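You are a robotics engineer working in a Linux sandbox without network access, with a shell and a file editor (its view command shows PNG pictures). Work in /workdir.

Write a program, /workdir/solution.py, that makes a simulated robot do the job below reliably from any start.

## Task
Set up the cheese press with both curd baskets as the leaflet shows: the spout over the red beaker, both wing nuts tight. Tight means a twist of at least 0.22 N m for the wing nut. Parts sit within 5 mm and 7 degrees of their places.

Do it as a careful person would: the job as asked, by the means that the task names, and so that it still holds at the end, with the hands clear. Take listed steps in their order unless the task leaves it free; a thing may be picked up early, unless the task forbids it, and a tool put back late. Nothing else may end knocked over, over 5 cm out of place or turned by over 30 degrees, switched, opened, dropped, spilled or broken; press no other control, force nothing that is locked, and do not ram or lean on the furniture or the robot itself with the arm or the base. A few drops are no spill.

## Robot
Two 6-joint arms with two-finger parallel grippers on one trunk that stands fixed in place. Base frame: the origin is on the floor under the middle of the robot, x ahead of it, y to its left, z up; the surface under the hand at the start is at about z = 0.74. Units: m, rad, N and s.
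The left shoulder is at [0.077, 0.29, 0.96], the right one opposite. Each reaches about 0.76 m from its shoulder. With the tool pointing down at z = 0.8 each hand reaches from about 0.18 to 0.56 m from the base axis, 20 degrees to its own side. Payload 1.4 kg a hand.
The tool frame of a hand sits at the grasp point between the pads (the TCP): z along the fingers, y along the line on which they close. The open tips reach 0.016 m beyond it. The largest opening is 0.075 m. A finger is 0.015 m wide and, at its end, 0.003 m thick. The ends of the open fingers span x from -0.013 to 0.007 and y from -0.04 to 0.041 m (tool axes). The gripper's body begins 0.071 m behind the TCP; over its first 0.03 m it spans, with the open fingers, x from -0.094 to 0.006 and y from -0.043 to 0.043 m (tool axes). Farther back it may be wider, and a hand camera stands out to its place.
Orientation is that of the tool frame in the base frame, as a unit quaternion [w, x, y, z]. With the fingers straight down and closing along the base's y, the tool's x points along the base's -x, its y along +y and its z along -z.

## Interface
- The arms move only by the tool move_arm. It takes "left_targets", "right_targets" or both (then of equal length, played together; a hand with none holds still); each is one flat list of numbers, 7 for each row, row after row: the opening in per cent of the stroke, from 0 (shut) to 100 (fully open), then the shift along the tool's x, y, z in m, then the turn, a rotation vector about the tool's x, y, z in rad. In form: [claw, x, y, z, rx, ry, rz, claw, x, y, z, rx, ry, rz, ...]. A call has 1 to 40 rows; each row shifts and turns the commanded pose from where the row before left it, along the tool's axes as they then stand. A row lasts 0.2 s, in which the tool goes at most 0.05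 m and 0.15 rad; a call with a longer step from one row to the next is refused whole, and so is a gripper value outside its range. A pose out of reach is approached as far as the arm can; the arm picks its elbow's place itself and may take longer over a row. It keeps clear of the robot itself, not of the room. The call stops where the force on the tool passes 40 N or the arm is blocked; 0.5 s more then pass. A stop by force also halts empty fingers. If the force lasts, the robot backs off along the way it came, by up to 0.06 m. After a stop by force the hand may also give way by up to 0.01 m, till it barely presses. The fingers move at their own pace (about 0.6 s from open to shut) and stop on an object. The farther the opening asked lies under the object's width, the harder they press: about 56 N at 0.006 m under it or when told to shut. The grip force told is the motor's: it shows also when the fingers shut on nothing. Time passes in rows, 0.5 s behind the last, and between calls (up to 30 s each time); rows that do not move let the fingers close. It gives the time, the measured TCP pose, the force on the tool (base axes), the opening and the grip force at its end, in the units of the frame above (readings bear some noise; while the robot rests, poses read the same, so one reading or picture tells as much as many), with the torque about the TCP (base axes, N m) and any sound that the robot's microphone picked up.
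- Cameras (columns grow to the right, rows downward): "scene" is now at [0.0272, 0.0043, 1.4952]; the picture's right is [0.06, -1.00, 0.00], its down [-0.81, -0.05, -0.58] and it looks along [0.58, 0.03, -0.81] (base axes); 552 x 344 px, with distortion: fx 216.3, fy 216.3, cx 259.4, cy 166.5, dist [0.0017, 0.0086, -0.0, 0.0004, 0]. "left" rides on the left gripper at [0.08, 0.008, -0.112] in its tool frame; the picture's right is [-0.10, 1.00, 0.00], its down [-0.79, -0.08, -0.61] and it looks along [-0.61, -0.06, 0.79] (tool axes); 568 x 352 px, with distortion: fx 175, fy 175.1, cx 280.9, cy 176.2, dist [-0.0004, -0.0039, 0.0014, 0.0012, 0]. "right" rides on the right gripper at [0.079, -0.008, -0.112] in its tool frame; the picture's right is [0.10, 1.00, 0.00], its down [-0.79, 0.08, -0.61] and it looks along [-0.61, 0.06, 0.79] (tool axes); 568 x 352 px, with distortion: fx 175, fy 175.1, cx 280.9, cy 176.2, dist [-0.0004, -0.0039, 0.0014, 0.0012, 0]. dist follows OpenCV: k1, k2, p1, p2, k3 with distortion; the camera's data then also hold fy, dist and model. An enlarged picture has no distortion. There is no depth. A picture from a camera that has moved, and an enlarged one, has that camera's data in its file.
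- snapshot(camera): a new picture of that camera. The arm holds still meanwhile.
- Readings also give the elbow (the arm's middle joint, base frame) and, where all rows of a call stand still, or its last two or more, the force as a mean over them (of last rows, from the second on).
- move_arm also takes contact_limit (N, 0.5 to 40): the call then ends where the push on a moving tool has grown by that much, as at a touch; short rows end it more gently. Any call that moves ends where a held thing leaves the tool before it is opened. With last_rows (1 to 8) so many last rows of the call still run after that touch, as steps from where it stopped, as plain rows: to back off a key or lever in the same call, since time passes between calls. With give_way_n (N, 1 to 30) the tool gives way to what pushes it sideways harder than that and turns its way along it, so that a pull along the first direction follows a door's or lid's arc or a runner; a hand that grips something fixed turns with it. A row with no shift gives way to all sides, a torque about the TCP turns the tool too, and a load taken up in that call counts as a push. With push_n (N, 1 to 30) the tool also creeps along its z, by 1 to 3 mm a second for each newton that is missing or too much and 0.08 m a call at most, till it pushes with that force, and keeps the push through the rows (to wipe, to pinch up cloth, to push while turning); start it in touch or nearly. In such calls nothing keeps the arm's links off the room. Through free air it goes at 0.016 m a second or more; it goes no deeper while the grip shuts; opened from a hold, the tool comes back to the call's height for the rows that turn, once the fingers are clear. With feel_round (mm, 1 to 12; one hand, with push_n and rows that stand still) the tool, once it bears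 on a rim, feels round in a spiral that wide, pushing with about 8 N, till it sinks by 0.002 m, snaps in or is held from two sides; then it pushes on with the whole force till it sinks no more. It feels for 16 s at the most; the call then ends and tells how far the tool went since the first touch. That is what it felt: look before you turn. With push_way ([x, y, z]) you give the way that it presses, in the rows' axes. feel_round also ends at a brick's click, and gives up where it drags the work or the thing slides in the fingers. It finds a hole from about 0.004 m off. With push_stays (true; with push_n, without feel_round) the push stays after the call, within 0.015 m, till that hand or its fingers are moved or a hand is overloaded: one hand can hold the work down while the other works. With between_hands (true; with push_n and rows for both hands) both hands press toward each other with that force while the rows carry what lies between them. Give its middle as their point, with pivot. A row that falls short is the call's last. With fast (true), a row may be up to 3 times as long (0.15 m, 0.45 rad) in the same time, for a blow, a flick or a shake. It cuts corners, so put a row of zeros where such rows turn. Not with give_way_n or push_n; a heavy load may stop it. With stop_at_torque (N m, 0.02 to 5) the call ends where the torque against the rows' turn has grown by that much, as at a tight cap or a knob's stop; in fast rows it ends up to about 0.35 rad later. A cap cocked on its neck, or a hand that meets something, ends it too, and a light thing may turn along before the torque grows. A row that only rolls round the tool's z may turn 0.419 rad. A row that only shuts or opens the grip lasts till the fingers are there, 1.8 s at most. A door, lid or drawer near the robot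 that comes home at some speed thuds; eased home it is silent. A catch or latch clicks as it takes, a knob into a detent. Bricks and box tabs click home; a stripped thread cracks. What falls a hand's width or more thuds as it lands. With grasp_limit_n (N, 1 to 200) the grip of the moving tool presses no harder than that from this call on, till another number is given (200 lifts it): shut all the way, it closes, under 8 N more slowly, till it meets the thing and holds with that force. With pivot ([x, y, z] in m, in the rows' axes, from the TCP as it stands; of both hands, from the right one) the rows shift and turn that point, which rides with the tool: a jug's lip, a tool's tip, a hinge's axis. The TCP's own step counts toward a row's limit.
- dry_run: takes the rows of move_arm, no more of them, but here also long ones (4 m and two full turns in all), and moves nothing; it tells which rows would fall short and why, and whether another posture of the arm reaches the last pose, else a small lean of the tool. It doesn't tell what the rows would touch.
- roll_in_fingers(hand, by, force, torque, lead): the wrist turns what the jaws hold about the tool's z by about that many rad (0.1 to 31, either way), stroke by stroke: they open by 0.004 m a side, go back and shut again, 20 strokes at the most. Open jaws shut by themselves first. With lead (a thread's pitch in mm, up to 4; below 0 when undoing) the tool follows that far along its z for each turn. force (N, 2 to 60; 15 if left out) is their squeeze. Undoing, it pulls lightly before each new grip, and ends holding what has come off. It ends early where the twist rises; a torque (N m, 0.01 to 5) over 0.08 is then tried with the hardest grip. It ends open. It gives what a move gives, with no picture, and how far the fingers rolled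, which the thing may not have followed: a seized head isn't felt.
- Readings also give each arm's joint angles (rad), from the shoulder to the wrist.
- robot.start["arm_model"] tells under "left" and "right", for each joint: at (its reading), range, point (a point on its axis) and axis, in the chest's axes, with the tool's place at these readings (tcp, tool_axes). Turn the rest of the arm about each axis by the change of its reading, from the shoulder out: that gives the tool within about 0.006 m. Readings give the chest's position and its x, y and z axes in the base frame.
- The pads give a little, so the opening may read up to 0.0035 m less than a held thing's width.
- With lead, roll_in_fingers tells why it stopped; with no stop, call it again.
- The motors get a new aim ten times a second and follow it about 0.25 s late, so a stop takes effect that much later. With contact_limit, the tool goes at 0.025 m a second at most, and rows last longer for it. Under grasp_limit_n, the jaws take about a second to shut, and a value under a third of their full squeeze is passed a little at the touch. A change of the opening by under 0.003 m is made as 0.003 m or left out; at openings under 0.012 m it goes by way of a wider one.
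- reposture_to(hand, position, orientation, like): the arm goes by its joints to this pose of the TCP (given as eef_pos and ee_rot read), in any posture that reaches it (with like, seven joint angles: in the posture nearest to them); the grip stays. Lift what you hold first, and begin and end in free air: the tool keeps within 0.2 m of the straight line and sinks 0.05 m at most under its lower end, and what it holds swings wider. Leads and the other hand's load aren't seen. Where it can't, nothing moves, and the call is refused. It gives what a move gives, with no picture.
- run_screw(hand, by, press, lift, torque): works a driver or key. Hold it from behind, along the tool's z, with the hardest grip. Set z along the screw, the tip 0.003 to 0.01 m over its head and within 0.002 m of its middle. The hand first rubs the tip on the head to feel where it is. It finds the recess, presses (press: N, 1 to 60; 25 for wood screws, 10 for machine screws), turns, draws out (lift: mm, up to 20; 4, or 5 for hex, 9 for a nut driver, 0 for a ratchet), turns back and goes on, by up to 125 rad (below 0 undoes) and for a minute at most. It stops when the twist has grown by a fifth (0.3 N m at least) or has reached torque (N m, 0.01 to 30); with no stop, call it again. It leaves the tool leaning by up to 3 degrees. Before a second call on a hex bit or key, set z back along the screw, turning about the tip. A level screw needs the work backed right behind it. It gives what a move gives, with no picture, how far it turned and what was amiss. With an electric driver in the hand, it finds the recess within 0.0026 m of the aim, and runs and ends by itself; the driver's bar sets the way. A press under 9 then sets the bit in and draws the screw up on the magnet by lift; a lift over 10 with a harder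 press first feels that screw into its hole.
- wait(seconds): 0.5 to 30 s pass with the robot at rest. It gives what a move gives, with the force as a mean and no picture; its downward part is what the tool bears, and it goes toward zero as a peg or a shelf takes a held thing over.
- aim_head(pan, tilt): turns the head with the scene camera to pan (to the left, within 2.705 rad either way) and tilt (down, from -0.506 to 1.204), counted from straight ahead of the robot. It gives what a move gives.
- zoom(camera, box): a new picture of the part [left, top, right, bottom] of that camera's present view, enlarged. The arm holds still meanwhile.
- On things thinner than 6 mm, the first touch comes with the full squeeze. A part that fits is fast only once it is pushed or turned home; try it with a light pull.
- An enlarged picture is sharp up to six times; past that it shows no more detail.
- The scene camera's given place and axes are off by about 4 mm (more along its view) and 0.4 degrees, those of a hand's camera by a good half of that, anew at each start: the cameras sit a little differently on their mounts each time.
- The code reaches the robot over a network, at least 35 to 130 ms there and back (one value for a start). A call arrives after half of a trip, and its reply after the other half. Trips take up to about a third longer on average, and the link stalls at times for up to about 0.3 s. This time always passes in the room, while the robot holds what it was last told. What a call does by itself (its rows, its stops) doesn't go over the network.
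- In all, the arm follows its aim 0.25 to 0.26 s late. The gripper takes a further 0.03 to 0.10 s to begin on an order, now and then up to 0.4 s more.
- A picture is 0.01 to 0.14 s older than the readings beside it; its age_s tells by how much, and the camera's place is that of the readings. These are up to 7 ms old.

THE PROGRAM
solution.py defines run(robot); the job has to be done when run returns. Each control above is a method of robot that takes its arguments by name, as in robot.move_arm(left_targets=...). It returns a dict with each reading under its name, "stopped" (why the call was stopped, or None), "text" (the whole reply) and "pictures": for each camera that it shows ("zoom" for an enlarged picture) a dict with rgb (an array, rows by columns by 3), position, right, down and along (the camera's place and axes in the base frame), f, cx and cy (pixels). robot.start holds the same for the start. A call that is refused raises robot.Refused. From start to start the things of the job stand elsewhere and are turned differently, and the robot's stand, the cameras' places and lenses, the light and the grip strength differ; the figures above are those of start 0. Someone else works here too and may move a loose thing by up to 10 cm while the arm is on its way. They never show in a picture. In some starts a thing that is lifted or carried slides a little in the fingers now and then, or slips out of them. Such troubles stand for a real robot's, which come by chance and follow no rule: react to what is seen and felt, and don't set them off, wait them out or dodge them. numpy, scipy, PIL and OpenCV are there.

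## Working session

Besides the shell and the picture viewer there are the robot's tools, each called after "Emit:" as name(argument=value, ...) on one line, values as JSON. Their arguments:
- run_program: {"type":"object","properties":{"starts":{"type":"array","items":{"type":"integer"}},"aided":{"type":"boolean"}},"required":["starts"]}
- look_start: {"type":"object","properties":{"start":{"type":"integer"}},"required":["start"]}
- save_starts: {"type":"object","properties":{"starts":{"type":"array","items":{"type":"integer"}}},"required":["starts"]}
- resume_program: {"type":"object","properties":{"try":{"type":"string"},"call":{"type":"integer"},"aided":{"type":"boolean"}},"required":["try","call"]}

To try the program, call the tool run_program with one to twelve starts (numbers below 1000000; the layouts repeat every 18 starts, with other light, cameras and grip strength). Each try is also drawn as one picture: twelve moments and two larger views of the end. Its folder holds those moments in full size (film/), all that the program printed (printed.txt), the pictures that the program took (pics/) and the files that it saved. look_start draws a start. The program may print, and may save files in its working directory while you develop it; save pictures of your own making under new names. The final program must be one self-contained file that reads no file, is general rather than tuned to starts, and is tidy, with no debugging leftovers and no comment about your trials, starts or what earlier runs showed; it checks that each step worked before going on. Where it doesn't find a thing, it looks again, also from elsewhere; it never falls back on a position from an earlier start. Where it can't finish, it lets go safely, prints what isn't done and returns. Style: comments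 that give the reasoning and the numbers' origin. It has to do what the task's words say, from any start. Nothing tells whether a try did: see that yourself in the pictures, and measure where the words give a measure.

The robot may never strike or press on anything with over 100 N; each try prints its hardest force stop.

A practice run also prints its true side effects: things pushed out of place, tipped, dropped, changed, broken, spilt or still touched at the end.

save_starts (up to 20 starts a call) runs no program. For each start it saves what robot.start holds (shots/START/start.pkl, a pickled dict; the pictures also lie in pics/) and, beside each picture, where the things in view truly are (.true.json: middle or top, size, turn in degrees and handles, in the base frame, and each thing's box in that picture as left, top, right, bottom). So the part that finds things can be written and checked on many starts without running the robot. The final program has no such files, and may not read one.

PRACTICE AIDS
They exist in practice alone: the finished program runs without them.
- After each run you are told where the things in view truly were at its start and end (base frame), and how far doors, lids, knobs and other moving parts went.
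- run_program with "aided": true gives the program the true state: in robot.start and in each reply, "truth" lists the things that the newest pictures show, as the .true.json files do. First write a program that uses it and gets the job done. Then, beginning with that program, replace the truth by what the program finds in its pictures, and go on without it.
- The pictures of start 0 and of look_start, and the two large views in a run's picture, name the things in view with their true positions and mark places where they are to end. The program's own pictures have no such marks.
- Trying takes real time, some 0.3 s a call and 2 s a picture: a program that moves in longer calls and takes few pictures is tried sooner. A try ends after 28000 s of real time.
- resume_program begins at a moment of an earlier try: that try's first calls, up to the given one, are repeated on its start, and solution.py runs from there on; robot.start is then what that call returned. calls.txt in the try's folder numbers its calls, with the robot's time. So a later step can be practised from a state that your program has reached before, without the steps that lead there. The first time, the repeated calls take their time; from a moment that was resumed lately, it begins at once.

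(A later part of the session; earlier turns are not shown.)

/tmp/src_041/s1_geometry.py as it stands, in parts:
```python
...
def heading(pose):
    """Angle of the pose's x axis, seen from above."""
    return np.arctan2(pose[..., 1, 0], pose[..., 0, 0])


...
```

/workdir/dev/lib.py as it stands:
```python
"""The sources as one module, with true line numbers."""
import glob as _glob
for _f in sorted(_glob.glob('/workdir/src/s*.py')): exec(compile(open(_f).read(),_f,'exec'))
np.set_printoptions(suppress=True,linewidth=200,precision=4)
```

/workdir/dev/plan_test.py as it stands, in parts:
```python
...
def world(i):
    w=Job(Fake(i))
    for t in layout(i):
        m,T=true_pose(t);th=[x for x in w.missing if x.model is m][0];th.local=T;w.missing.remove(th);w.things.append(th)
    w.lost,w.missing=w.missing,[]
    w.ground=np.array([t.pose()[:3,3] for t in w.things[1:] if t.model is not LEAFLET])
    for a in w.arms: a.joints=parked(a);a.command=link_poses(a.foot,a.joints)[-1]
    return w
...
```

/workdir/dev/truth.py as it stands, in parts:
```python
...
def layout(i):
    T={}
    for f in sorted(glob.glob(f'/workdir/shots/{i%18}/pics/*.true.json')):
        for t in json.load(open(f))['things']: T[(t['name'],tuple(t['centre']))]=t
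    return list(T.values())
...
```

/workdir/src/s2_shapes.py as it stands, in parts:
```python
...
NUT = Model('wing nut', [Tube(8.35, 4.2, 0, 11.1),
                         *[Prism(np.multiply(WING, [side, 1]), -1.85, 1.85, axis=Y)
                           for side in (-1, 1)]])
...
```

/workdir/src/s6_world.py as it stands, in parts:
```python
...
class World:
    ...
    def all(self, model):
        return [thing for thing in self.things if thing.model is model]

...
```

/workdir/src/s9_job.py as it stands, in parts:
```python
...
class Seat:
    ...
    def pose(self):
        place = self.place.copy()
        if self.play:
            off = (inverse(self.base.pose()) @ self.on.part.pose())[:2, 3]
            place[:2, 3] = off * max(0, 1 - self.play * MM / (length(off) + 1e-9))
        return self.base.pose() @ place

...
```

```bash
cd /workdir && cat src/s6_world.py && cat tools/pics.py && ls runs/059_start172 && sed -n 140,175p runs/059_start172/calls.txt | cut -c1-160
```

```text
# ---------------------------------------------------------------------------- world

FAR = 0.05      # clearances are told apart only up to here
FOUND = 0.4     # a true fit finds over half of a part's edges, a chance one under a third


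class World:
    """The belief with its members: looking at things, and keeping clear of them."""

    def __init__(self, robot):
        self.robot = robot
        self.belief = Belief()
        self.arms = [Arm(robot, self.belief, side) for side in ('left', 'right')]
        for arm in self.arms:
            arm.camera = Camera(robot, self.belief, robot.start['pictures'][arm.side], arm)
        # With the head set so, the whole table is in view; it stays, so its errors stay too.
        robot.aim_head(pan=0.1, tilt=0.9)
        self.scene = Camera(robot, self.belief, robot.snapshot(camera='scene')['pictures']['scene'])
        self.table = Thing(self.belief, CHASSIS, rise(TABLE))
        self.things, self.troubles = [self.table], 0
        self.missing = [Thing(self.belief, model, np.eye(4))
                        for model, kind in KINDS.items() for _ in range(kind.count)]

    @contextmanager
    def imagining(self, ghosts):
        things, self.things = self.things, [*self.things, *ghosts]
        try:
            yield
        finally:
            self.things = things

    def lose(self, thing):
        self.things.remove(thing)
        self.missing.append(thing)
        thing.last, thing.vague = thing.pose(), False

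    def regain(self, thing):
        self.missing.remove(thing)
        self.things.append(thing)

    def all(self, model):
        return [thing for thing in self.things if thing.model is model]

    def other(self, arm):
        return self.arms[arm is self.arms[0]]

    def hidden(self, points, eye, ignore=(), arms=None):
        """Which points are hidden from the eye, by things or by the arms."""
        hidden = np.zeros(len(points), bool)
        rays = points - eye
        reach = length(rays)
        rays /= reach[:, None]

        def crossed(centres, radii):
            along = (rays @ (centres - eye).T).clip(0, reach[:, None])
            return length(eye + along[..., None] * rays[:, None] - centres) < radii

        for arm in self.arms if arms is None else arms:
            centres, radii = arm.balls(arm.joints, arm.width, LIMBS + SHOULDER)
            others = length(centres - eye) > 0.04   # not the camera's own case and stalk
            hidden |= crossed(centres[others], radii[others] + 2.5 * MM).any(1)
        for thing in self.things:
            pose, model = thing.pose(), thing.model
            if thing not in ignore and crossed(carry(pose, model.middle)[None], model.radius).any():
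                back = inverse(pose)
                hidden |= model.hides(carry(back, points), carry(back, eye))
        return hidden

    def outline(self, camera, thing, picture=None):
        """The thing's edge points in the camera's view or in a picture, and their share of all."""
        pose, eye = thing.pose(), camera.pose()[:3, 3]
        outline = thing.model.outline(carry(inverse(pose), eye), (picture or camera).f)
        points = carry(pose, outline[0])
        if picture:
            seen = picture.inside(picture.project(carry(inverse(camera.pose()), points)))
        else:
            pixels = camera.pixels(points)
            seen = np.all((pixels > 0) & (pixels < camera.size), 1)
        seen[seen] = ~self.hidden(points[seen], eye, [thing])
        return [part[seen][::seen.sum() // 500 + 1] for part in outline], seen.mean()

    def look(self, camera, things, around=None):
        """Takes one picture of the things, or of the points given, and learns from it.

        Returns each thing's score (the share of its edges found), or None if it is out of view.
        """
        if around is None:
            around = np.concatenate([carry(thing.pose(), self.outline(camera, thing)[0][0])
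                                     for thing in things])
        if len(around) < 2:
            return [None] * len(things)
        picture = self.picture(camera, things[0], around)
        if things[0].model is TRAY:
            self.find_spout(picture, things[0])
        return [self.recognise(picture, thing) for thing in things]

    def find_spout(self, picture, tray):
        """Tries other turns, as a fit can settle with the spout's two walls mixed up."""
        tray.loosen(np.diag(sigmas(0, 0, 0, 1.5) ** 2))
        turns, scores = tray.local @ spin(Z, np.r_[0:17:4, -4:-17:-4] * DEG), []
        for tray.local in turns:
            fit = self.fit(picture, tray)
            scores.append(fit.spout if fit else 0)
        tray.local = turns[np.argmax(scores) if max(scores) > max(scores[0], FOUND) + 0.08 else 0]

    def picture(self, camera, thing, around):
        """An enlarged picture of these points, with a margin for the doubt about the thing."""
        pixels = camera.pixels(around)
        doubt = self.belief.doubt(camera, thing)
        margin = 3 + 2 * camera.f * np.sqrt(np.trace(doubt[:3, :3])) / length(
            around.mean(0) - camera.pose()[:3, 3])
        return camera.enlarge(pixels.min(0) - margin, pixels.max(0) + margin)

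    def fit(self, picture, thing, jolt=0):
        outline, share = self.outline(picture.camera, thing, picture)
        if len(outline[0]) < 18:
            return None
        fit = Fit(picture, self.belief.relative(picture.camera, thing)[0],
                  self.belief.doubt(picture.camera, thing) + jolt, outline, thing.model.rough)
        fit.share, fit.spout, spout = share, 0, fit.edges >= BOWL_EDGES
        # The spout alone tells the tray's turn, and the tray from the drip plate, so the bowl's
        # many points must not make up for it.
        if thing.model is TRAY and spout.sum() > 15:
            fit.spout = fit.matches()[spout].mean()
            fit.score = min(fit.score, fit.spout + 0.05)
        return fit

    def recognise(self, picture, thing):
        """Fits the thing and learns from it.  A clearly better fit farther off means a jolt."""
        fit = self.fit(picture, thing)
        if not fit:
            return None
        # A few points match anywhere, and a rod alone cannot tell a jolt from a flaw in its width.
        telling = fit.share > 0.15 if thing.model is PRESS else len(fit.points) > 40
        if fit.score < 2 * FOUND and telling:
            jolt = (thing.doubts(4, 4, 7, 7) if thing.parent in self.arms
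                    else thing.doubts(1, 1, 1, 1) if thing.parent not in (None, self.table)
                    else thing.rests(4, 5) if thing.model is PRESS else thing.doubts(4, 2, 3, 5))
            jolted = self.fit(picture, thing, jolt)
            if jolted.score > max(fit.score, FOUND) + 0.12:
                thing.loosen(jolt)
                fit = jolted
        if fit.score > FOUND:
            self.belief.fuse(picture.camera, thing, fit.pose, *fit.evidence())
        return fit.score

    def suppose(self, camera, thing, poses, others=(), least=FOUND, share=0):
        """Looks for the thing in several poses on its parent, and then for the others.

        It is found if it has the least score where this share of its edges is in view.
        """
        around = np.concatenate([carry(thing.pose() @ inverse(thing.local) @ pose, thing.model.hull)
                                 for pose in poses])
        picture, first, scores = self.picture(camera, thing, around), thing.local, []
        for thing.local in poses:
            fit = self.fit(picture, thing)
            possible = (fit and fit.share > share
                        and not self.overlaps(thing, camera.pose() @ fit.pose))
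            scores.append(fit.score if possible else 0)
        if max(scores) <= least:
            thing.local = first
            return False
        thing.local = poses[np.argmax(scores)]
        for part in (thing, *others):
            self.recognise(picture, part)
        return True

    def overlaps(self, thing, pose):
        """Whether a good part of the thing would be inside others: then their edges were fitted."""
        others = [other for other in self.things if other is not thing]
        points = carry(pose, thing.model.inside)[:, None]
        return np.mean(self.clearance(points, 0, others) < 0) > 0.25

    def sees(self, camera, thing):
        return (self.look(camera, [thing])[0] or 0) > FOUND

    def confirms(self, arm, thing, share):
        """False if a camera has this share of the thing's edges in view, yet none finds it."""
        missed = False
        for camera in (arm.camera, self.scene):
            score = self.look(camera, [thing])[0]
            if score is not None and score > FOUND:
                return True
            missed |= score is not None and self.outline(camera, thing)[1] > share
        return not missed

    def clearance(self, centres, radii, things):
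        """For each row of balls: the least distance to these things, up to FAR."""
        least = np.full(centres.shape[:-1], FAR) + radii
        for thing in things:
            pose, model = thing.pose(), thing.model
            near = length(centres - carry(pose, model.middle)) < model.radius + least
            if near.any():
                distance = model.distance(carry(inverse(pose), centres[near]))
                least[near] = np.minimum(least[near], distance)
        return (least - radii).min(-1)

    def room(self, arm, joints, width):
        """Clearance of the arm and of what it holds, in each of these postures."""
        centres, radii = arm.balls(joints, width)
        if arm.held:
            load = arm.held.model.hull
            centres = np.concatenate([centres, carry(arm.links(joints)[-1] @ arm.held.local,
                                                     load)], 1)
            radii = np.r_[radii, np.full(len(load), 2 * MM)]
        room = self.clearance(centres, radii, [t for t in self.things if t is not arm.held])
        # A missing part may stand anywhere; the baskets are the tallest.
        floor = TABLE + (BASKET.height if self.missing else 0)
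        room = np.min([room, (centres[..., 2] - radii).min(1) - floor,
                       arm.own_room(joints, width)], 0)
        other = self.other(arm)
        balls = other.balls(other.joints, other.width, LIMBS + SHOULDER)
        for centre, radius in zip(*(part[2 * len(FINGER) - 1::2] for part in balls)):
            if length(centres[:, 0] - centre).min() < 0.45:
                room = np.minimum(room, (length(centres - centre) - radii).min(1) - radius - 0.02)
        return room

    def route(self, arm, goal):
        """Postures from here to the goal and the room at each, by a tree from either end."""
        width = arm.width if arm.held else max(arm.width, arm.opening)
        ends = np.array([arm.aim(), goal])
        end_room = self.room(arm, ends, width)
        lean = tilt(arm.links(ends)[-1] @ arm.held.local).max() if arm.held else None

        def passable(joints):
            # Near the ends there cannot be more room than at them.
            eased = end_room - 2 * MM + 0.12 * travel_cost(joints[:, None], ends)
            good = self.room(arm, joints, width) > np.minimum(wanted * MM, eased.min(1))
            if arm.held:
                good &= tilt(arm.links(joints)[-1] @ arm.held.local) < lean + 15 * DEG
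            return good

        def between(a, b):
            return np.linspace(a, b, int(travel_cost(a, b) / 0.012) + 2)[1:]

        def joined(a, b):
            return passable(between(a, b)[::4]).all() and passable(between(a, b)).all()

        trees = [[ends[0]]], [[ends[1]]]    # each entry is a chain of postures from that end
        for wanted in (25, 25, 18, 12, 12, 8, 8):
            fresh = self.waypoints(arm, ends)
            fresh = fresh[passable(fresh)][:40]
            for node in [goal, *fresh[travel_cost(fresh[:, None], ends).sum(1).argsort()]]:
                chains = []
                for tree in trees:
                    nearest = sorted(tree[1:], key=lambda chain: travel_cost(chain[-1], node))
                    chain = next((c for c in tree[:1] + nearest[:3] if joined(c[-1], node)), None)
                    if chain:
                        tree.append(chain + [node])
                        chains.append(chain)
                if len(chains) == 2:
                    stops = chains[0] + [node] + chains[1][::-1]
                    path = np.concatenate([between(a, b) for a, b in zip(stops, stops[1:])])
                    return path, self.room(arm, path, width)
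        raise Trouble(f'the {arm.side} arm finds no free way')

    def waypoints(self, arm, ends, count=400):
        """Random postures above and between the ends, which keep a load level."""
        tools = arm.links(ends)[-1][RANDOM.integers(2, size=count)]
        places = arm.links(ends[0] + RANDOM.beta(0.4, 0.4, (count, 1)) * (ends[1] - ends[0]))[-1]
        scatter = RANDOM.uniform(0, 1, count) ** 1.5
        tools = spin(Z, RANDOM.normal(0, 1.2 * scatter)) @ tools
        if not arm.held:
            tools = tools @ spin(Y, RANDOM.normal(0, 0.6 * scatter))
        tools[:, :3, 3] = places[:, :3, 3] + RANDOM.normal(0, 0.1, (count, 3)) * scatter[:, None]
        tools[:, 2, 3] += RANDOM.uniform(0, 0.25, count)
        # From a tight place the way out is mostly straight up, or straight back.
        steps, at = RANDOM.uniform(0.01, 0.05) * np.arange(1, 5)[:, None], arm.links(ends)[-1]
        joints = arm.solve(np.concatenate([*rise(steps) @ at, *at @ rise(-steps), tools]))
        return joints[leeway(joints) > 0.02]

    def travel(self, arm, goal):
        """Takes the arm to a tool pose or to joint readings, slower where there is less room."""
        goal = arm.reach(goal) if np.ndim(goal) == 2 else np.asarray(goal, float)
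        arm.lead[:] = 0
        path, room = self.route(arm, goal)
        # The arm cuts corners by about a third of a row, as it follows 0.25 s late.
        arm.follow(path, np.clip(0.8 * room, 8 * MM, 30 * MM if arm.held else 40 * MM))



"""pics.py RUN first last -> picture files of those calls (by order of zoom/snapshot calls)"""
import sys,glob
d='/workdir/runs/'+sys.argv[1]
calls=[int(l.split()[0]) for l in open(d+'/calls.txt') if l.split()[-1] in('zoom','snapshot')]
fs=[f for f in sorted(glob.glob(d+'/pics/*.png'),key=lambda f:int(f.split('/')[-1].split('_')[0])) if not f.split('/')[-1].startswith('000')]
m=dict(zip(calls,fs));print(len(calls),len(fs),file=sys.stderr)
print(*[m[int(a)] for a in sys.argv[2:]])
calls.txt
film
film.png
pics
printed.txt
solution.py
140 200.0 s move_arm
141 200.1 s zoom
142 201.1 s wait
143 201.2 s zoom
144 201.3 s zoom
145 201.4 s zoom
146 201.5 s zoom
147 202.8 s zoom
148 211.7 s move_arm
149 212.5 s reposture_to
150 216.1 s move_arm
151 216.1 s zoom
152 217.2 s wait
153 217.3 s zoom
154 225.1 s move_arm
155 225.9 s move_arm
156 226.0 s zoom
157 227.2 s move_arm
158 228.0 s move_arm
159 228.0 s zoom
160 228.8 s move_arm
161 229.6 s move_arm
162 230.6 s move_arm
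163 231.3 s move_arm
164 232.1 s move_arm
165 232.9 s move_arm
166 233.7 s move_arm
167 235.6 s move_arm
168 236.6 s move_arm
169 237.8 s move_arm
170 239.6 s move_arm
171 246.4 s move_arm
172 247.2 s reposture_to
173 247.3 s zoom
174 247.6 s zoom
175 247.8 s zoom
```

```bash
cd /workdir && cat dev/plan_test.py dev/truth.py && cat runs/059_start172/printed.txt runs/059_start157/printed.txt runs/059_start162/printed.txt
```

```text
from truth import *
import time,sys
def world(i):
    w=Job(Fake(i))
    for t in layout(i):
        m,T=true_pose(t);th=[x for x in w.missing if x.model is m][0];th.local=T;w.missing.remove(th);w.things.append(th)
    w.lost,w.missing=w.missing,[]
    w.ground=np.array([t.pose()[:3,3] for t in w.things[1:] if t.model is not LEAFLET])
    for a in w.arms: a.joints=parked(a);a.command=link_poses(a.foot,a.joints)[-1]
    return w
if __name__=='__main__':
  for i in map(int,sys.argv[1:]) if sys.argv[1:] else range(18):
    t0=time.time();w=world(i);out=[];legs=[]
    def move(th,c,to):
        if to is None:
            a=c.arm;a.way=c;c.roll=np.eye(4);a.held=th;th.put(a,a.pose()@inverse(c.tool),np.zeros((6,6)));got=[]
            w.set_down=lambda arm,seat:got.append(seat);w.put_away(a);to=got[0];T=to.arrival(w,a);a.held=a.way=None
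            legs.append(f'{a.side[0]}R{ROUGH[th.model].index(c.pinch)}/{c.cost:.1f}>{to.pose()[:2,3].round(2)}');th.put(None,to.pose(),np.zeros((6,6)));return
        lean=lambda T:f'{np.degrees(np.arcsin(-T[2,0])):.0f}';m=th.model
        a=c.arm;a.way=c;c.roll=np.eye(4);a.held=th;th.put(a,a.pose()@inverse(c.tool),np.zeros((6,6)));c.turn=to.arrival(w,a);a.held=a.way=None
        legs.append(f"{c.arm.side[0]}{PINCHES[m].index(c.pinch)}/{c.cost:.1f}/>{lean(to.pose()@c.turn@c.tool)}");w.c=c.cost
        th.put(to.base,to.pose()@(c.turn if m is not WASHER else np.eye(4)),np.zeros((6,6)))
    w.move=move
    for n in w.all(NUT): w.make_way(n)
    if legs: out.append('ASIDE:'+'+'.join(legs))
    w.nuts.sort(key=lambda seat: -seat.pose()[0, 3])
    for seat in w.seats[:-2]+w.nuts:
        legs=[]
        if seat is w.bar:
            arm,pull=w.pull()
            if pull.any():
                class Stop(Exception): pass
                def travel(arm,T): out.append(f'PULL:{arm.side[0]} {(pull*1e3).round()} grip {((inverse(w.press.pose())@T@rise(.04))[:3,3]*1e3).round()} lean {np.degrees(np.arccos(-T[2,2])):.0f} q {arm.solve(T).round(1)}');raise Stop
                w.travel=travel
                try: w.draw_near(w.press.pose()[:3,3]);out.append('NOPULL')
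                except Stop: pass
                w.press.local=shift(pull)@w.press.local
                out.append('free %.0f'%(1e3*w.clearance(carry(w.press.pose(),PRESS.inside)[None],0,[t for t in w.things if t.parent is not w.press and t is not w.press])[0]))
        try: w.fill(seat)
        except Trouble: legs.append('FAIL')
        if len(legs)>1 or w.c>3 or 'FAIL' in legs: out.append(seat.model.name[:3]+':'+'+'.join(legs))
    for s in w.nuts:
        if s.part:
            s.part.local=s.part.local@rise(-.006)
    for s in w.nuts:
        if s.part: sw=max((Swing(w,a,s.part) for a in w.arms),key=lambda swing:swing.span-swing.cost/2);out.append(f'sw {sw.arm.side[0]}{sw.span/DEG:.0f}')
    print(i,' '.join(out),'%.0fs'%(time.time()-t0),flush=True)
from lib import *
import json,glob,pickle
NAMES={'press base':PRESS,'whey beaker':BEAKER,'spouted tray':TRAY,'drip plate':PLATE,'curd basket':BASKET,'wooden follower':FOLLOWER,'press bar':BAR,'steel washer':WASHER,'wing nut':NUT,'parts board':BOARD,'leaflet':LEAFLET}
def true_pose(t):
    m=NAMES[t['name']];R=spin(Z,t['yaw']*DEG)
    if m is NUT and t['tilt']>45: R=R@spin(X,np.pi/2)
    mid=m.middle.copy()
    if m is LEAFLET: R=R@spin(Z,np.pi)
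    T=shift(t['centre'])@R@shift(-mid)
    if abs(T[2,3]-TABLE)<.0015: T[2,3]=TABLE
    return m,T
def layout(i):
    T={}
    for f in sorted(glob.glob(f'/workdir/shots/{i%18}/pics/*.true.json')):
        for t in json.load(open(f))['things']: T[(t['name'],tuple(t['centre']))]=t
    return list(T.values())
class Fake:
    Refused=ValueError
    def __init__(s,i): s.start=pickle.load(open(f'/workdir/shots/{i}/start.pkl','rb'))
    def aim_head(s,**k): pass
    def snapshot(s,camera): return s.start
Trouble: the fingers missed the wing nut.
Trouble: the basket is not where it was.
Trouble: neither arm can bring the wing nut to its place.
Trouble: neither arm can bring the wing nut to its place.
Trouble: neither arm can bring the wing nut to its place.
Trouble: neither arm can bring the wing nut to its place.
Trouble: neither arm can bring the wing nut to its place.
Trouble: neither arm can bring the wing nut to its place.
Trouble: neither arm can bring the wing nut to its place.
Trouble: neither arm can bring the wing nut to its place.
Trouble: neither arm can bring the wing nut to its place.
Trouble: neither arm can bring the wing nut to its place.
Given up: ten tries have failed.
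Not done: the wing nut is not in place; the wing nuts are not tight.
Trouble: neither arm can bring the wing nut to its place.
Trouble: neither arm can bring the wing nut to its place.
Trouble: neither arm can bring the wing nut to its place.
Trouble: neither arm can bring the wing nut to its place.
Trouble: neither arm can bring the wing nut to its place.
Trouble: the wing nut does not stay in its place.
The press is set up.
Trouble: the right arm was stopped in row 3 (right hand): the held thing left the tool; the commanded pose is now the measured one.
Trouble: the right arm was stopped in row 10 (right hand): the held thing left the tool; the commanded pose is now the measured one.
Given up: index 102 is out of bounds for axis 1 with size 101.
Not done: the wing nut is not in place; the wing nut is not in place; the wing nuts are not tight.
```

```bash
cd /workdir && rm -f view/*; python tools/mont.py view/a172.png 4 1.0 $(python tools/pics.py 059_start172 153 156 159 173 174 175 2>/dev/null) && sed -n 175,215p runs/059_start172/calls.txt | tr '\n' ';'; cat tools/mont.py; ls runs/059_start172/film
```

```text
175 247.8 s zoom;176 248.0 s zoom;177 248.8 s zoom;178 249.0 s zoom;179 249.2 s zoom;180 249.4 s zoom;181 249.6 s zoom;182 249.8 s zoom;183 250.0 s zoom;184 250.2 s zoom;185 250.4 s zoom;186 250.6 s zoom;187 250.7 s zoom;188 250.8 s zoom;189 250.9 s zoom;190 251.0 s zoom;191 251.1 s zoom;192 251.1 s zoom;193 251.2 s zoom;194 251.3 s zoom;195 257.8 s move_arm;196 257.8 s zoom;197 257.9 s zoom;198 258.0 s zoom;199 258.1 s zoom;200 259.6 s zoom;201 269.8 s move_arm;202 271.8 s move_arm;203 271.9 s zoom;204 272.9 s wait;205 273.0 s zoom;206 273.1 s zoom;207 273.2 s zoom;208 273.3 s zoom;209 274.7 s zoom;210 277.9 s move_arm;211 278.0 s zoom;212 279.1 s wait;213 279.1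 s zoom;214 279.2 s zoom;215 279.3 s zoom;import sys
from PIL import Image, ImageDraw
def mont(files,out,cols=2,scale=1.0,label=True):
    ims=[Image.open(f).convert('RGB') for f in files]
    ims=[i.resize((int(i.width*scale),int(i.height*scale)),Image.LANCZOS) for i in ims]
    w=max(i.width for i in ims);h=max(i.height for i in ims)
    rows=(len(ims)+cols-1)//cols
    M=Image.new('RGB',(w*cols,h*rows))
    for k,i in enumerate(ims):
        if label: ImageDraw.Draw(i).text((3,3),files[k].split('/')[-1],fill=(255,255,0))
        M.paste(i,((k%cols)*w,(k//cols)*h))
    M.save(out)
if __name__=='__main__':
    mont(sys.argv[4:],sys.argv[1],int(sys.argv[2]),float(sys.argv[3]))
00_0s.png
01_58s.png
02_113s.png
03_171s.png
04_270s.png
05_411s.png
06_629s.png
07_824s.png
08_1015s.png
09_1214s.png
10_1565s.png
11_1884s.png
```

View /workdir/view/a172.png

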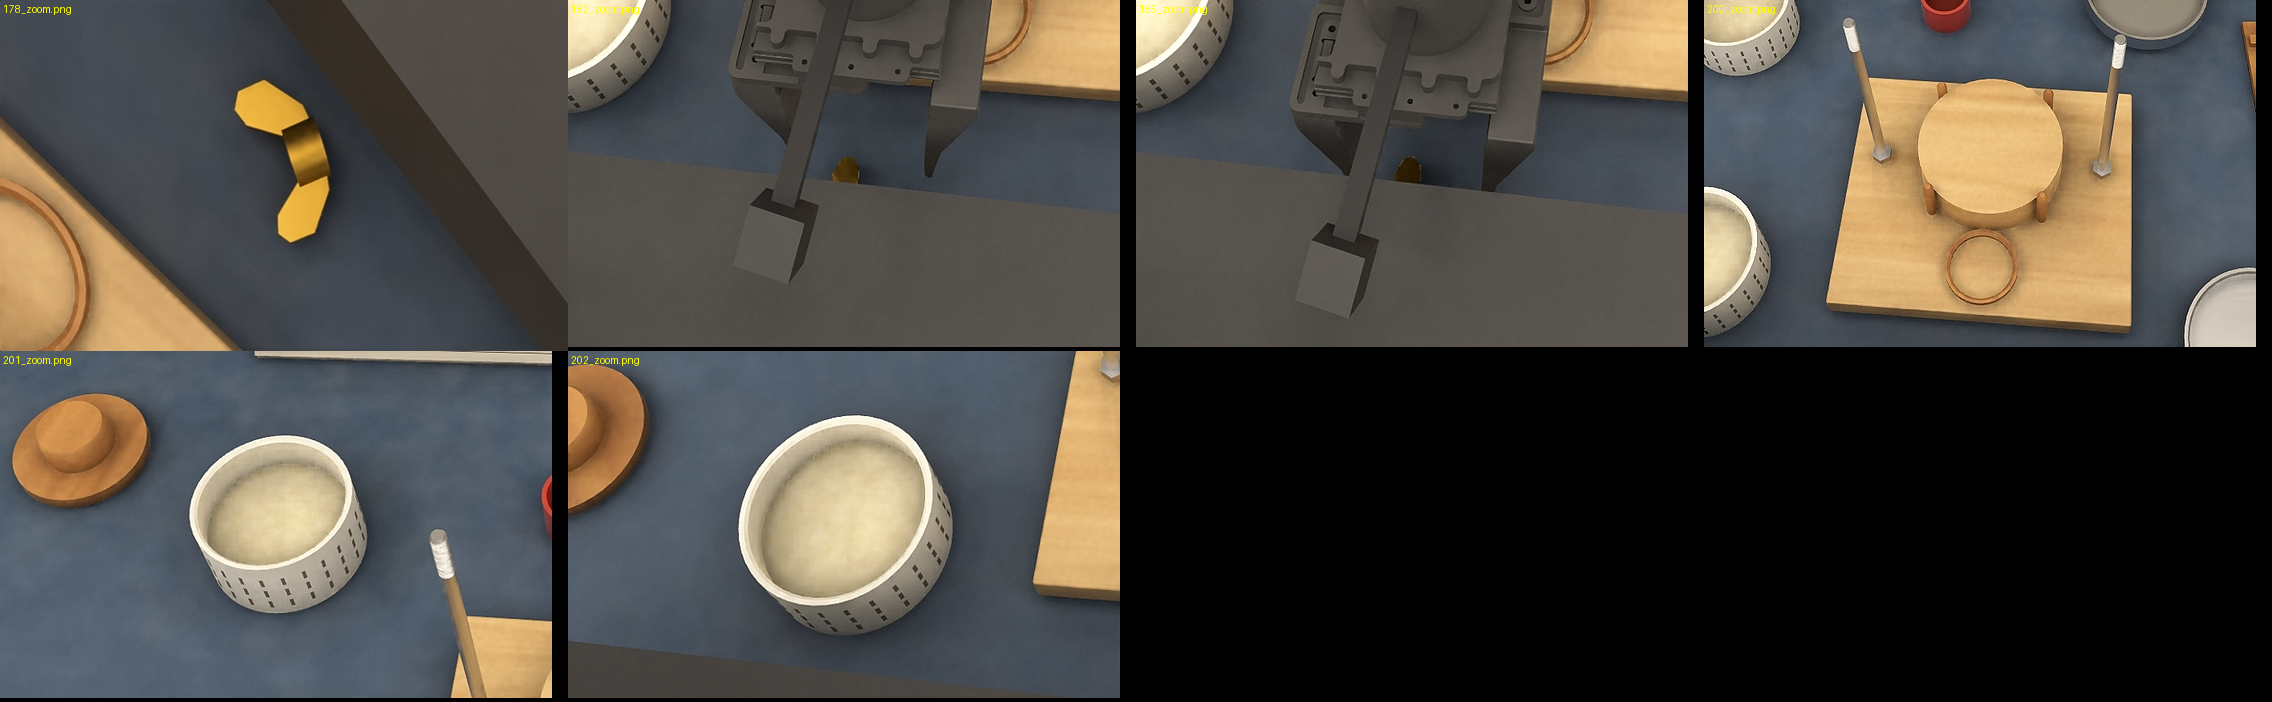

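```bash
cd /workdir && sed -n '/^class Thing/,$p' src/s3_belief.py && grep -n "NUT\b" src/s2_shapes.py && sed -n '/^class Model/,/^def /p' src/s2_shapes.py | head -70; cat dev/hooks.py
```

```text
class Thing(Frame):
    def __init__(self, belief, model, pose):
        super().__init__(belief, None, pose, np.zeros(6))
        self.model = model
        self.last = None    # where it was when it was last lost
        self.vague = False  # only its place is known, not how it lies

    def lies(self):
        return tilt(self.pose()) > 60 * DEG

    def roll(self):
        """How far a nut that lies has rolled toward one wing; it comes to rest at 16 degrees.

        One that has rolled much farther leans on something, and is taken as it is.
        """
        pose = self.pose()
        roll = np.arctan(pose[2, 0] / pose[2, 1]) if self.lies() and self.model is NUT else 0
        return roll if abs(roll) < 28 * DEG else 0

    def level(self, rough=False):
        """Its pose for grasping: a nut on its side rocks, but the fingers have to stay level.

        For a rough grasp only its place counts, and it is taken as if it stood upright there.
        """
        if rough:
            return shift(carry(self.pose(), self.model.core) - self.model.core)
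        return self.pose() @ spin(Z, -self.roll())

    def doubts(self, across, height, tipping, turning):
        """The covariance, in its own axes, for sigmas() about its middle in the base's axes."""
        pose = self.pose()
        spread = adjoint(inverse(pose) @ shift(carry(pose, self.model.middle))) * sigmas(
            across, height, tipping, turning)
        if self.model.round:    # its turn cannot be seen, so it is left as it is
            spread[5] = 0
        return spread @ spread.T

    def rests(self, across, turning):
        """The doubts of a part that rests on a level surface."""
        rocking = np.diag([0, 0, 0, 0, 0, 10 * DEG * (self.lies() and not self.model.round)]) ** 2
        return self.doubts(across, 0.3, 2 if self.lies() else 0.3, turning) + rocking


183:NUT = Model('wing nut', [Tube(8.35, 4.2, 0, 11.1),
class Model:
    """The shapes of one kind of part, with a ball round them all for quick tests.

    rough (mm) is how far its edges may lie off the true ones.
    """

    def __init__(self, name, shapes, mass=0.0, rough=0.15):
        self.name, self.shapes, self.mass, self.rough = name, shapes, mass, rough * MM
        hull = np.concatenate([shape.corners if isinstance(shape, Prism) else shape.at + [
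            (shape.outer * np.cos(angle), shape.outer * np.sin(angle), z)
            for angle in np.arange(16) * np.pi / 8 for z in (shape.low, shape.high)]
            for shape in shapes])
        self.hull = hull
        self.round = all(isinstance(shape, Tube) for shape in shapes)
        self.middle = (hull.min(0) + hull.max(0)) / 2
        self.radius = length(hull - self.middle).max()
        self.height = hull[:, 2].max()
        points = RANDOM.uniform(hull.min(0), hull.max(0), (5000, 3))
        self.solid = points[self.distance(points) < 0][:400]
        self.inside, self.core = self.solid[:80], self.solid.mean(0)

    def outline(self, eye, f):
        """Points on the edges that the part itself leaves in view, their tangents and edges.

        They lie about 6 pixels apart in a picture of focal length f.
        """
        spacing = max(6 * self.distance(eye[None])[0] / f, 0.7 * MM)
        edges = [edge for shape in self.shapes for edge in shape.edges(eye, spacing)]
        points, tangents = (np.concatenate(column) for column in zip(*edges))
        number = np.repeat(np.arange(len(edges)), [len(edge[0]) for edge in edges])
        seen = ~self.hides(points, eye)
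        return points[seen], tangents[seen], number[seen]

    def hides(self, points, eye):
        return np.any([shape.hides(points, eye) for shape in self.shapes], 0)

    def distance(self, points):
        return np.min([shape.distance(points) for shape in self.shapes], 0)


# Each part's origin lies under its middle.  The press has its rods along x and the beaker's
# ring toward -y; the tray has its spout toward -y; the nut has its wings along x.
ROD_X, ROD_TOP, RING_Y, PLINTH, PEDESTAL = 88, 223, -82.7, 22, 58
WING = [(8.2, 1.4), (12, 2.1), (21.9, 11.1), (21.9, 19.9), (18.1, 23), (12.9, 21), (6.9, 11.4)]
PRESS = Model('press', [
    box(-112, 112, -118, 70, 4, PLINTH),
    Tube(56, 0, PLINTH, PEDESTAL),
    Tube(27, 23, PLINTH, 24.2, at=(0, RING_Y), shows='top mouth'),
    *[Tube(3.8, 0, PLINTH, 63, at=(x, y), shows='sides') for x in (-42.7, 42.7)
      for y in (-42.7, 42.7)],
    *[Thread(3.66, 0, 30, ROD_TOP - 1.5, at=(x, 0), shows='sides') for x in (-ROD_X, ROD_X)],
    *[Tube(3, 0, ROD_TOP - 1.5, ROD_TOP, at=(x, 0), shows='top')
      for x in (-ROD_X, ROD_X)]])
BEAKER = Model('beaker', [Tube(22, 18.9, 1, 32), Tube(21, 0, 0, 3, shows='')], 0.03)
SPOUT = [box(-6.2, 6.2, -75.8, -54, 1.2, 4),    # its floor and its two walls
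         *[box(x - 1.4, x + 1.4, -75.8, -54, 1.2, 11.7) for x in (-7.55, 7.55)]]
NOTCH_CHEEKS = [box(x - 0.05, x + 0.05, -54.6, -50.7, 4, 18) for x in (-6.2, 6.2)]
BOWL_EDGES = 3      # the tray's first edges are those of its bowl
TRAY = Model('tray', [Tube(55, 52.4, 1.6, 18, shows='top mouth foot'),
                      Tube(53, 0, 0, 4, shows=''), *SPOUT, *NOTCH_CHEEKS], 0.1)
PLATE = Model('drip plate', [Tube(55, 52.4, 8.5, 25, shows='top mouth foot'),
                             Tube(53, 0, 7, 11, shows=''), Tube(26, 23, 0, 7, shows='')], 0.12)
BASKET = Model('basket', [Tube(48, 45.4, 50.4, 52, shows='top'),
                          Tube(48, 43.9, 1.4, 50.4, shows='mouth foot sides'),
                          Tube(44, 0, 0, 28, shows='top')], 0.25)
FOLLOWER = Model('follower', [Tube(42.5, 0, 2, 11, shows='top foot'),
                              Tube(22, 0, 0, 30.5, shows=''), Tube(22, 0, 11, 12, shows='foot'),
                              Tube(20.4, 0, 30.5, 32, shows='top')], 0.06)
BAR = Model('bar', [box(-108, 108, -17, 17, 0, 18),
                    *[Tube(4.7, 0, 17, 18, at=(x, 0), shows='top')
"""Development harness: call counting, logging of fits, checkpoints."""
from truth import *
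import lib,time,os,functools,traceback
class Proxy:
    def __init__(s,robot): s._r=robot;s.n=0;s.start=robot.start;s.Refused=robot.Refused;s.last=robot.start;s.clock=robot.start['clock'];s.truth=[]
    def __getattr__(s,k):
        if k.startswith('_'): raise AttributeError(k)
        f=getattr(s._r,k)
        def g(**kw):
            r=f(**kw);s.n+=1;s.last=r;s.clock=r.get('clock',s.clock)
            if 'left_eef_pos' in r: s.reading=r
            if r.get('truth'): s.truth=r['truth']
            if r.get('stopped'): say('STOPPED',r['stopped'])
            if 'out of reach' in r.get('text',''): say('STOPPED',[l for l in r['text'].splitlines() if 'out of reach' in l])
            for line in r.get('text','').splitlines():
                if any(w in line.lower() for w in('sound','heard','thud','click','crack')): say('SOUND',line)
            return r
        return g
    def __getstate__(s): return {'n':s.n}
    def __setstate__(s,d): s.__dict__.update(d)
G={'log':open('log.txt','a') if 'runs' in os.getcwd() else None,'t0':time.time(),'k':0,'fits':[]}
def say(*a): print(f"[{G['robot'].n:4d} {G['robot'].clock:5.0f}s {time.time()-G['t0']:4.0f}]",*a,file=G['log'],flush=True)
def mm(v): return np.round(np.asarray(v)*1e3,1)
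def md(g): return f'{mm(g[:3])} {np.degrees(g[3:]).round(1)}'
def overlay(pic,fits):
    im=pic.rgb.copy()
    for f in fits:
        for T,c in((f.expected,(255,0,255)),(f.pose,(0,255,0))):
            for u in pic.project(carry(T,f.points))[::1 if c[1] else 3]: cv2.circle(im,tuple((u*16).astype(int)),12,c,-1,cv2.LINE_AA,4)
    return im
_fit=World.fit
def fit(self,pic,thing,*jolt):
    f=_fit(self,pic,thing,*jolt)
    if G.get('quiet') or G.get('many') and not(f and f.score>.5): return f
    if not hasattr(pic,'k'): G['k']=pic.k=G['robot'].n;pic.fits=[]
    if f is None: say('  fit',pic.camera.name,thing.model.name,'not in view');return f
    if jolt and pic.fits and f.score<pic.fits[-1].score+.06: return f
    g=gap(f.expected,f.pose);pic.fits.append(f);R=thing.pose()[:3,:3]
    say(f'  {"JOLT" if jolt else "fit"} {pic.camera.name} {thing.model.name} n={len(f.points)} sc={f.score:.2f} d={md(np.r_[R@g[:3],R@g[3:]])} chi={np.sqrt(g@f.prior@g):.1f} sig={mm(np.sqrt(f.doubt.diagonal()[:3]))}')
    os.makedirs('fits',exist_ok=True);cv2.imwrite(f'fits/{pic.k:04d}.jpg',overlay(pic,pic.fits)[...,::-1],[cv2.IMWRITE_JPEG_QUALITY,80])
    return f
World.fit=fit
_suppose=World.suppose
def suppose(s,cam,th,poses,*a,**k):
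    G['many']=len(poses)>3
    try: return _suppose(s,cam,th,poses,*a,**k)
    finally: G['many']=False
World.suppose=suppose
_find=Search.find
def find(self,thing,kind):
    G['quiet']=True
    try: r=_find(self,thing,kind)
    finally: G['quiet']=False
    say('find',self.camera.name,thing.model.name,'MISSING '+str(np.round(r,3).tolist()) if thing in self.world.missing else f'{thing.pose()[:3,3].round(3)} tilt {np.degrees(tilt(thing.pose())):.0f} {off_truth(thing)}');return r
Search.find=find
def off_truth(th):
    m=th.model;ts=[t for t in G['robot'].truth if NAMES.get(t['name']) is m]
    if not ts: return ''
    c=carry(th.pose(),m.middle);t=min(ts,key=lambda t:length(c-t['centre']))
    return f"| est-true {mm(c-t['centre'])} true {t['centre']} tilt {t['tilt']} yaw {t['yaw']}"
def wrap(cls,name,fmt):
    f=getattr(cls,name)
    @functools.wraps(f)
    def g(self,*a,**k):
        r=f(self,*a,**k);say(name,fmt(self,r,*a,**k));return r
    setattr(cls,name,g)
wrap(Arm,'settle',lambda s,r,tool,point=PAD,**k:f'{s.side} miss {mm(s.miss(tool,point))} {np.degrees(length(gap(s.pose(),tool)[3:])):.2f} lead {md(s.lead)}')
_restate=Arm.restate
def restate(s):
    T,n=s.reading,G['robot'].n;_restate(s);say('restate',s.side,'moved',md(gap(T,s.reading)),'REFUSED'*(n==G['robot'].n))
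Arm.restate=restate
wrap(Arm,'lower',lambda s,r,tool,point=PAD,**k:f'{s.side} above {mm(r)} miss {mm(s.miss(tool,point))} F {G["robot"].last[s.side+"_force"]}')
if os.environ.get('STEER'): wrap(Arm,'steer',lambda s,r,tool,point,onward=0,free=0:f'      miss {mm(s.miss(rise(onward)@tool,point))} rot {np.degrees(gap(s.pose(),tool)[3:]).round(2)} lead {mm(s.lead[:3])}')
wrap(Arm,'grip',lambda s,r,o,**k:f'{s.side} {mm(o)} -> {mm(s.width)} {s.squeeze}N')
wrap(World,'travel',lambda s,r,arm,goal:f'{arm.side} to {arm.pose()[:3,3].round(3)} q {arm.joints.round(2)}')
def calib(job):
    for a in job.arms: say(a.side,'dq',np.degrees(a.offset).round(1),'sag',mm(a.sag),'foot',mm(a.foot_error),'cam',md(gap(a.camera.mount,a.camera.local)))
def compare(job,only=None):
    G['robot'].snapshot(camera='scene')
    for t in G['robot'].last.get('truth',[]):
        m=NAMES[t['name']]
        if only is not None and m is not only.model or not job.all(m): continue
        th=min(job.all(m),key=lambda th:length(carry(th.pose(),m.middle)-t['centre']))
        if only in(None,th): say('  truth',m.name,'est-true',mm(carry(th.pose(),m.middle)-t['centre']),'true',t['centre'],'tilt',t['tilt'],'est',np.degrees(tilt(th.pose())).round(1),'yaw',t['yaw'])
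def checkpoint(job,name):
    pickle.dump(job,open(f'{name}.pkl','wb'));say('CHECKPOINT',name,'call',job.robot.n)
for _cls in (Model,Pinch):
    def _red(self): 
        for k,v in vars(lib).items():
            if v is self: return (_get,(k,))
        for m,ps in PINCHES.items():
            ps=ps+ROUGH.get(m,[])
            if self in ps: return (_pinch,(m,ps.index(self)))
    _cls.__reduce__=_red
def _get(k): return getattr(lib,k)
def _pinch(m,i): return (PINCHES[m]+ROUGH.get(m,[]))[i]
def begin(robot):
    G['robot']=Proxy(robot);return G['robot']
def resume(robot,path):
    job=pickle.load(open(path,'rb'));n=job.robot.n;job.robot.__init__(robot);job.robot.n=n;G['robot']=job.robot
    for a in job.arms: a.offset,a.sag,a.foot_error,a.play=np.split(a.errors,[6,11,14])
    return job
def which(robot): return int(os.getcwd().split('start')[-1].split('_')[0])

def truths(job,names=('wing nut',)):
    r=G['robot'].snapshot(camera='scene')
    for t in r.get('truth',[]):
        if t['name'] in names: say('  TRUTH',{k:v for k,v in t.items() if k not in('box','size','name')})
def shot(job,name,arm,point,r=.04):
    ims=[]
    for cam in (arm.camera,job.scene):
        px=cam.pixels(point+r*np.r_[np.eye(3),-np.eye(3)]);ims.append(cv2.resize(cam.enlarge(px.min(0),px.max(0)).rgb,(568,352)))
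    cv2.imwrite(f'shot_{name}.jpg',np.vstack(ims)[...,::-1])
def state(arm,tag=''):
    r=G['robot'].reading;T=arm.pose();A=arm.links(arm.aim())[-1];g=gap(T,A);R=T[:3,:3]
    say(tag,'pad',mm(carry(T,PAD)),'lag',md(np.r_[R@g[:3],R@g[3:]]),'F',r[arm.side+'_force'],'M',r[arm.side+'_moment'],'w',mm(arm.width),'held',mm(arm.held.pose()[:3,3]) if arm.held else '')

def before(cls,name,fmt):
    f=getattr(cls,name)
    @functools.wraps(f)
    def g(self,*a,**k):
        say('>>',name,fmt(self,*a,**k))
        try: return f(self,*a,**k)
        except Trouble as t:
            if not hasattr(t,'told'): t.told=1;say('!! TROUBLE',t,'@',' < '.join(f'{x.name}:{x.lineno}' for x in traceback.extract_tb(t.__traceback__)[::-1] if x.name!='g'))
            raise
    setattr(cls,name,g)
def lean(T): return f'{np.degrees(np.arcsin(-T[2,0])):.0f}'
before(Porter,'move',lambda s,th,c,to:f"{th.model.name} {th.pose()[:3,3].round(3)} {c.arm.side} pinch {(PINCHES[th.model]+ROUGH.get(th.model,[])).index(c.pinch)}{'R'*c.pinch.rough} cost {c.cost:.1f} lean {lean(th.level(c.pinch.rough)@c.tool)} tilt {np.degrees(tilt(th.pose())):.0f} roll {np.degrees(np.arcsin(th.pose()[2,0])):.0f} to "+(f"{to.base.model.name} {to.pose()[:3,3].round(3)} tilt {np.degrees(tilt(to.pose())):.0f}" if to else 'AWAY'))
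for _n in('recover','clear_hands','survey','trace'): before(Porter,_n,lambda s,*a:'')
before(Porter,'put_away',lambda s,a:a.side)
before(Porter,'peek',lambda s,t,l:t.model.name)
before(Porter,'lose',lambda s,t:t.model.name)
wrap(Porter,'locate',lambda s,r,t,si:f'{len(si)} sights {t in s.things} {t.pose()[:3,3].round(3)} {off_truth(t)}')
wrap(Porter,'match',lambda s,r,c,t,p,poses,*a:f'{c.name} {t.model.name} {len(poses)} poses {r} tilt {np.degrees(tilt(t.pose())):.0f} {off_truth(t)}')
wrap(Seat,'arrival',lambda s,r,w,a:f'lean {lean(s.pose()@r@a.way.roll@inverse(a.held.local))} slid {md(gap(a.way.tool,a.way.roll@inverse(a.held.local)))}')
_move=Porter.move
def move(s,th,c,to):
    _move(s,th,c,to);say('== moved',th.model.name,'off seat',md(gap(to.base.pose()@to.place,th.pose())) if to else '',off_truth(th))
Porter.move=move
wrap(Surveyor,'calibrate',lambda s,r,a:f"{a.side} dq {np.degrees(a.offset).round(1)} foot {mm(a.foot_error)} {off_truth(s.press)}")
wrap(Swing,'stroke',lambda s,r,step,sink,tw:f'turned {r[0]/DEG:.0f} tight {r[1]} span {s.span/DEG:.0f} last {np.round(tw[-6:],2)} {off_truth(s.nut)}')
wrap(Swing,'bite',lambda s,r:f'at {s.swung/DEG:.0f} play {r/DEG:.0f} width {mm(s.arm.width)}')
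def _stepper(name):
    f=getattr(Job,name)
    @functools.wraps(f)
    def g(self,*a):
        if G['log'] and not any(x.held or x.way for x in self.arms) and not G.get('depth'): checkpoint(self,f'cp{self.robot.n:04d}')
        G['depth']=G.get('depth',0)+1
        try: return f(self,*a)
        finally: G['depth']-=1
    setattr(Job,name,g);before(Job,name,lambda s,*a:' '.join(x.model.name if hasattr(x,'model') else str(x) for x in a))
for _n in('get_ready','fill','draw_near','screw'): _stepper(_n)
def full(robot,path=None):
    """The whole program, or its rest from a checkpoint."""
    try:
        if path:
            job=resume(robot,path);job.unfold=lambda:0
            if job.ground is not None: job.get_ready=lambda:0
            Job.__getstate__=lambda s:{k:v for k,v in vars(s).items() if k not in('unfold','get_ready')}
            job.undone=['x']*13;lib.Job=lambda r:setattr(lib,'Job',Job) or job;lib.run(job.robot)
        else: lib.run(begin(robot))
    except Enough as e: say('ENOUGH',e);print('ENOUGH',e)
    except BaseException: say(traceback.format_exc());raise
    import resource;u=resource.getrusage(resource.RUSAGE_SELF);say('END cpu',round(u.ru_utime+u.ru_stime),'MB',u.ru_maxrss//1024)

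_let_go=Porter.let_go
def let_go(s,arm,seat,turn):
    if seat.rods:
        th=arm.held;off=(th.pose()-seat.pose())[:3,3];v=(th.pose()-arm.camera.pose())[:3,3];a=np.arctan2(v[1],v[0])
        say('ONROD',th.model.name,'along,across,z',mm(spin(Z,-a)[:3,:3]@off),'elev %.0f'%np.degrees(np.arcsin(-v[2]/length(v))),'tilt %.1f'%np.degrees(tilt(th.pose())))
    return _let_go(s,arm,seat,turn)
Porter.let_go=let_go
class Enough(BaseException): pass
_recover=Porter.recover
def recover(s):
    G['troubles']=G.get('troubles',0)+1
    if G['troubles']>G.get('most',14): raise Enough('too many troubles')
    return _recover(s)
Porter.recover=recover
_send=Arm.send
def send(s,*a,**k):
    if G.get('robot') and time.time()-G['t0']>G.get('minutes',130)*60: raise Enough('out of real time')
    return _send(s,*a,**k)
Arm.send=send
def fast():
    """Only two strokes a nut."""
    G['minutes']=55;_stroke=Swing.stroke
    def stroke(s,*a):
        r=_stroke(s,*a);s.count=getattr(s,'count',0)+1
        if s.count==2: raise StopIteration
        return r
    Swing.stroke=stroke;_screw=Job.screw
    def screw(s,seat,tight):
        if getattr(seat,'done',0): return 0
        try: _screw(s,seat,tight)
        except StopIteration: seat.done=1
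        return 0
    Job.screw=screw

def stack(tag):
    """True offsets of the stack from the press's axis, in the press's axes (aided runs)."""
    if not G['robot'].start.get('truth'): return
    T=G['robot'].snapshot(camera='scene').get('truth',[]);p=[t for t in T if t['name']=='press base']
    if not p: return
    P=true_pose(p[0])[1];out=[]
    for t in sorted(T,key=lambda t:t['centre'][2]):
        if NAMES[t['name']] in(BEAKER,TRAY,BASKET,FOLLOWER,PLATE) and t['centre'][2]>.775:
            o=inverse(P)@true_pose(t)[1];v=o[:2,3]*1e3-[0,RING_Y*(NAMES[t['name']] is BEAKER)]
            out.append(f"{t['name'].split()[-1][:3]} {v[0]:.1f},{v[1]:.1f}"+(f"/{np.degrees(heading(o)):.0f}" if 'tray' in t['name'] else ''))
    say('STACK',tag,'|',' '.join(out))
def _stack_after(cls,name,fmt):
    f=getattr(cls,name)
    def g(self,*a):
        r=f(self,*a);stack(fmt(*a));return r
    setattr(cls,name,g)
_stack_after(Porter,'move',lambda th,*a:th.model.name);_stack_after(Job,'draw_near',lambda *a:'pull');_stack_after(Job,'screw',lambda *a:'screw')
_find_spout=World.find_spout
def find_spout(s,pic,tray):
    T=tray.local;G['quiet']=True
    try: _find_spout(s,pic,tray)
    finally: G['quiet']=False
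    if length(gap(T,tray.local))>1e-6: say('SPOUT turned',np.degrees(gap(T,tray.local)[5]).round())
World.find_spout=find_spout
```

```bash
cd /workdir && cat > dev/t70.py <<'EOF'
from plan_test import *
for i in (10,13):
    w=world(i)
    print(i,'press',w.press.pose()[:3,3].round(3),np.degrees(heading(w.press.pose())).round())
    for t in layout(i):
        if t['name']=='wing nut': print({k:v for k,v in t.items() if k not in('box',)})
    for n in w.all(NUT):
        print(n.pose().round(3))
EOF
python dev/t70.py; python - <<'EOF'
import re
L=[l.split() for l in open('/workdir/runs/059_start157/calls.txt')]
# long pauses or bursts of zooms
prev=None
for a,b in zip(L,L[1:]):
    if float(b[1])-float(a[1])>13: print(a,b)
print(L[-1])
EOF
ls runs/059_start157/film
```

```text
10 press [0.355 0.073 0.737] -88.0
{'name': 'wing nut', 'centre': [0.18, 0.112, 0.748], 'size': [0.044, 0.017, 0.023], 'yaw': 65.0, 'tilt': 90, 'foot_top_z': [0.74, 0.757]}
{'name': 'wing nut', 'centre': [0.431, -0.292, 0.748], 'size': [0.044, 0.017, 0.023], 'yaw': 162.0, 'tilt': 90, 'foot_top_z': [0.74, 0.757]}
[[ 0.423 -0.     0.906  0.17 ]
 [ 0.906  0.    -0.423  0.117]
 [ 0.     1.     0.     0.748]
 [ 0.     0.     0.     1.   ]]
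[[-0.951 -0.     0.309  0.427]
 [ 0.309 -0.     0.951 -0.303]
 [ 0.     1.     0.     0.748]
 [ 0.     0.     0.     1.   ]]
13 press [0.535 0.098 0.737] 0.0
{'name': 'wing nut', 'centre': [0.68, -0.313, 0.748], 'size': [0.044, 0.017, 0.023], 'yaw': 103.0, 'tilt': 90, 'foot_top_z': [0.74, 0.757]}
{'name': 'wing nut', 'centre': [0.333, -0.276, 0.748], 'size': [0.044, 0.017, 0.023], 'yaw': -112.0, 'tilt': 90, 'foot_top_z': [0.74, 0.757]}
[[-0.225 -0.     0.974  0.669]
 [ 0.974 -0.     0.225 -0.316]
 [ 0.     1.     0.     0.748]
 [ 0.     0.     0.     1.   ]]
[[-0.375  0.    -0.927  0.344]
 [-0.927 -0.     0.375 -0.28 ]
 [ 0.     1.     0.     0.748]
 [ 0.     0.     0.     1.   ]]
['1280', '1339.1', 's', 'zoom'] ['1281', '1366.1', 's', 'zoom']
['1292', '1369.1', 's', 'zoom'] ['1293', '1396.9', 's', 'zoom']
['1304', '1400.3', 's', 'zoom'] ['1305', '1430.4', 's', 'zoom']
['1316', '1433.9', 's', 'zoom'] ['1317', '1464.0', 's', 'zoom']
['1328', '1467.0', 's', 'zoom'] ['1329', '1492.9', 's', 'zoom']
['2283', '2497.1', 's', 'zoom']
00_0s.png
01_51s.png
02_114s.png
03_238s.png
04_367s.png
05_565s.png
06_783s.png
07_976s.png
08_1203s.png
09_1671s.png
10_2054s.png
11_2497s.png
```

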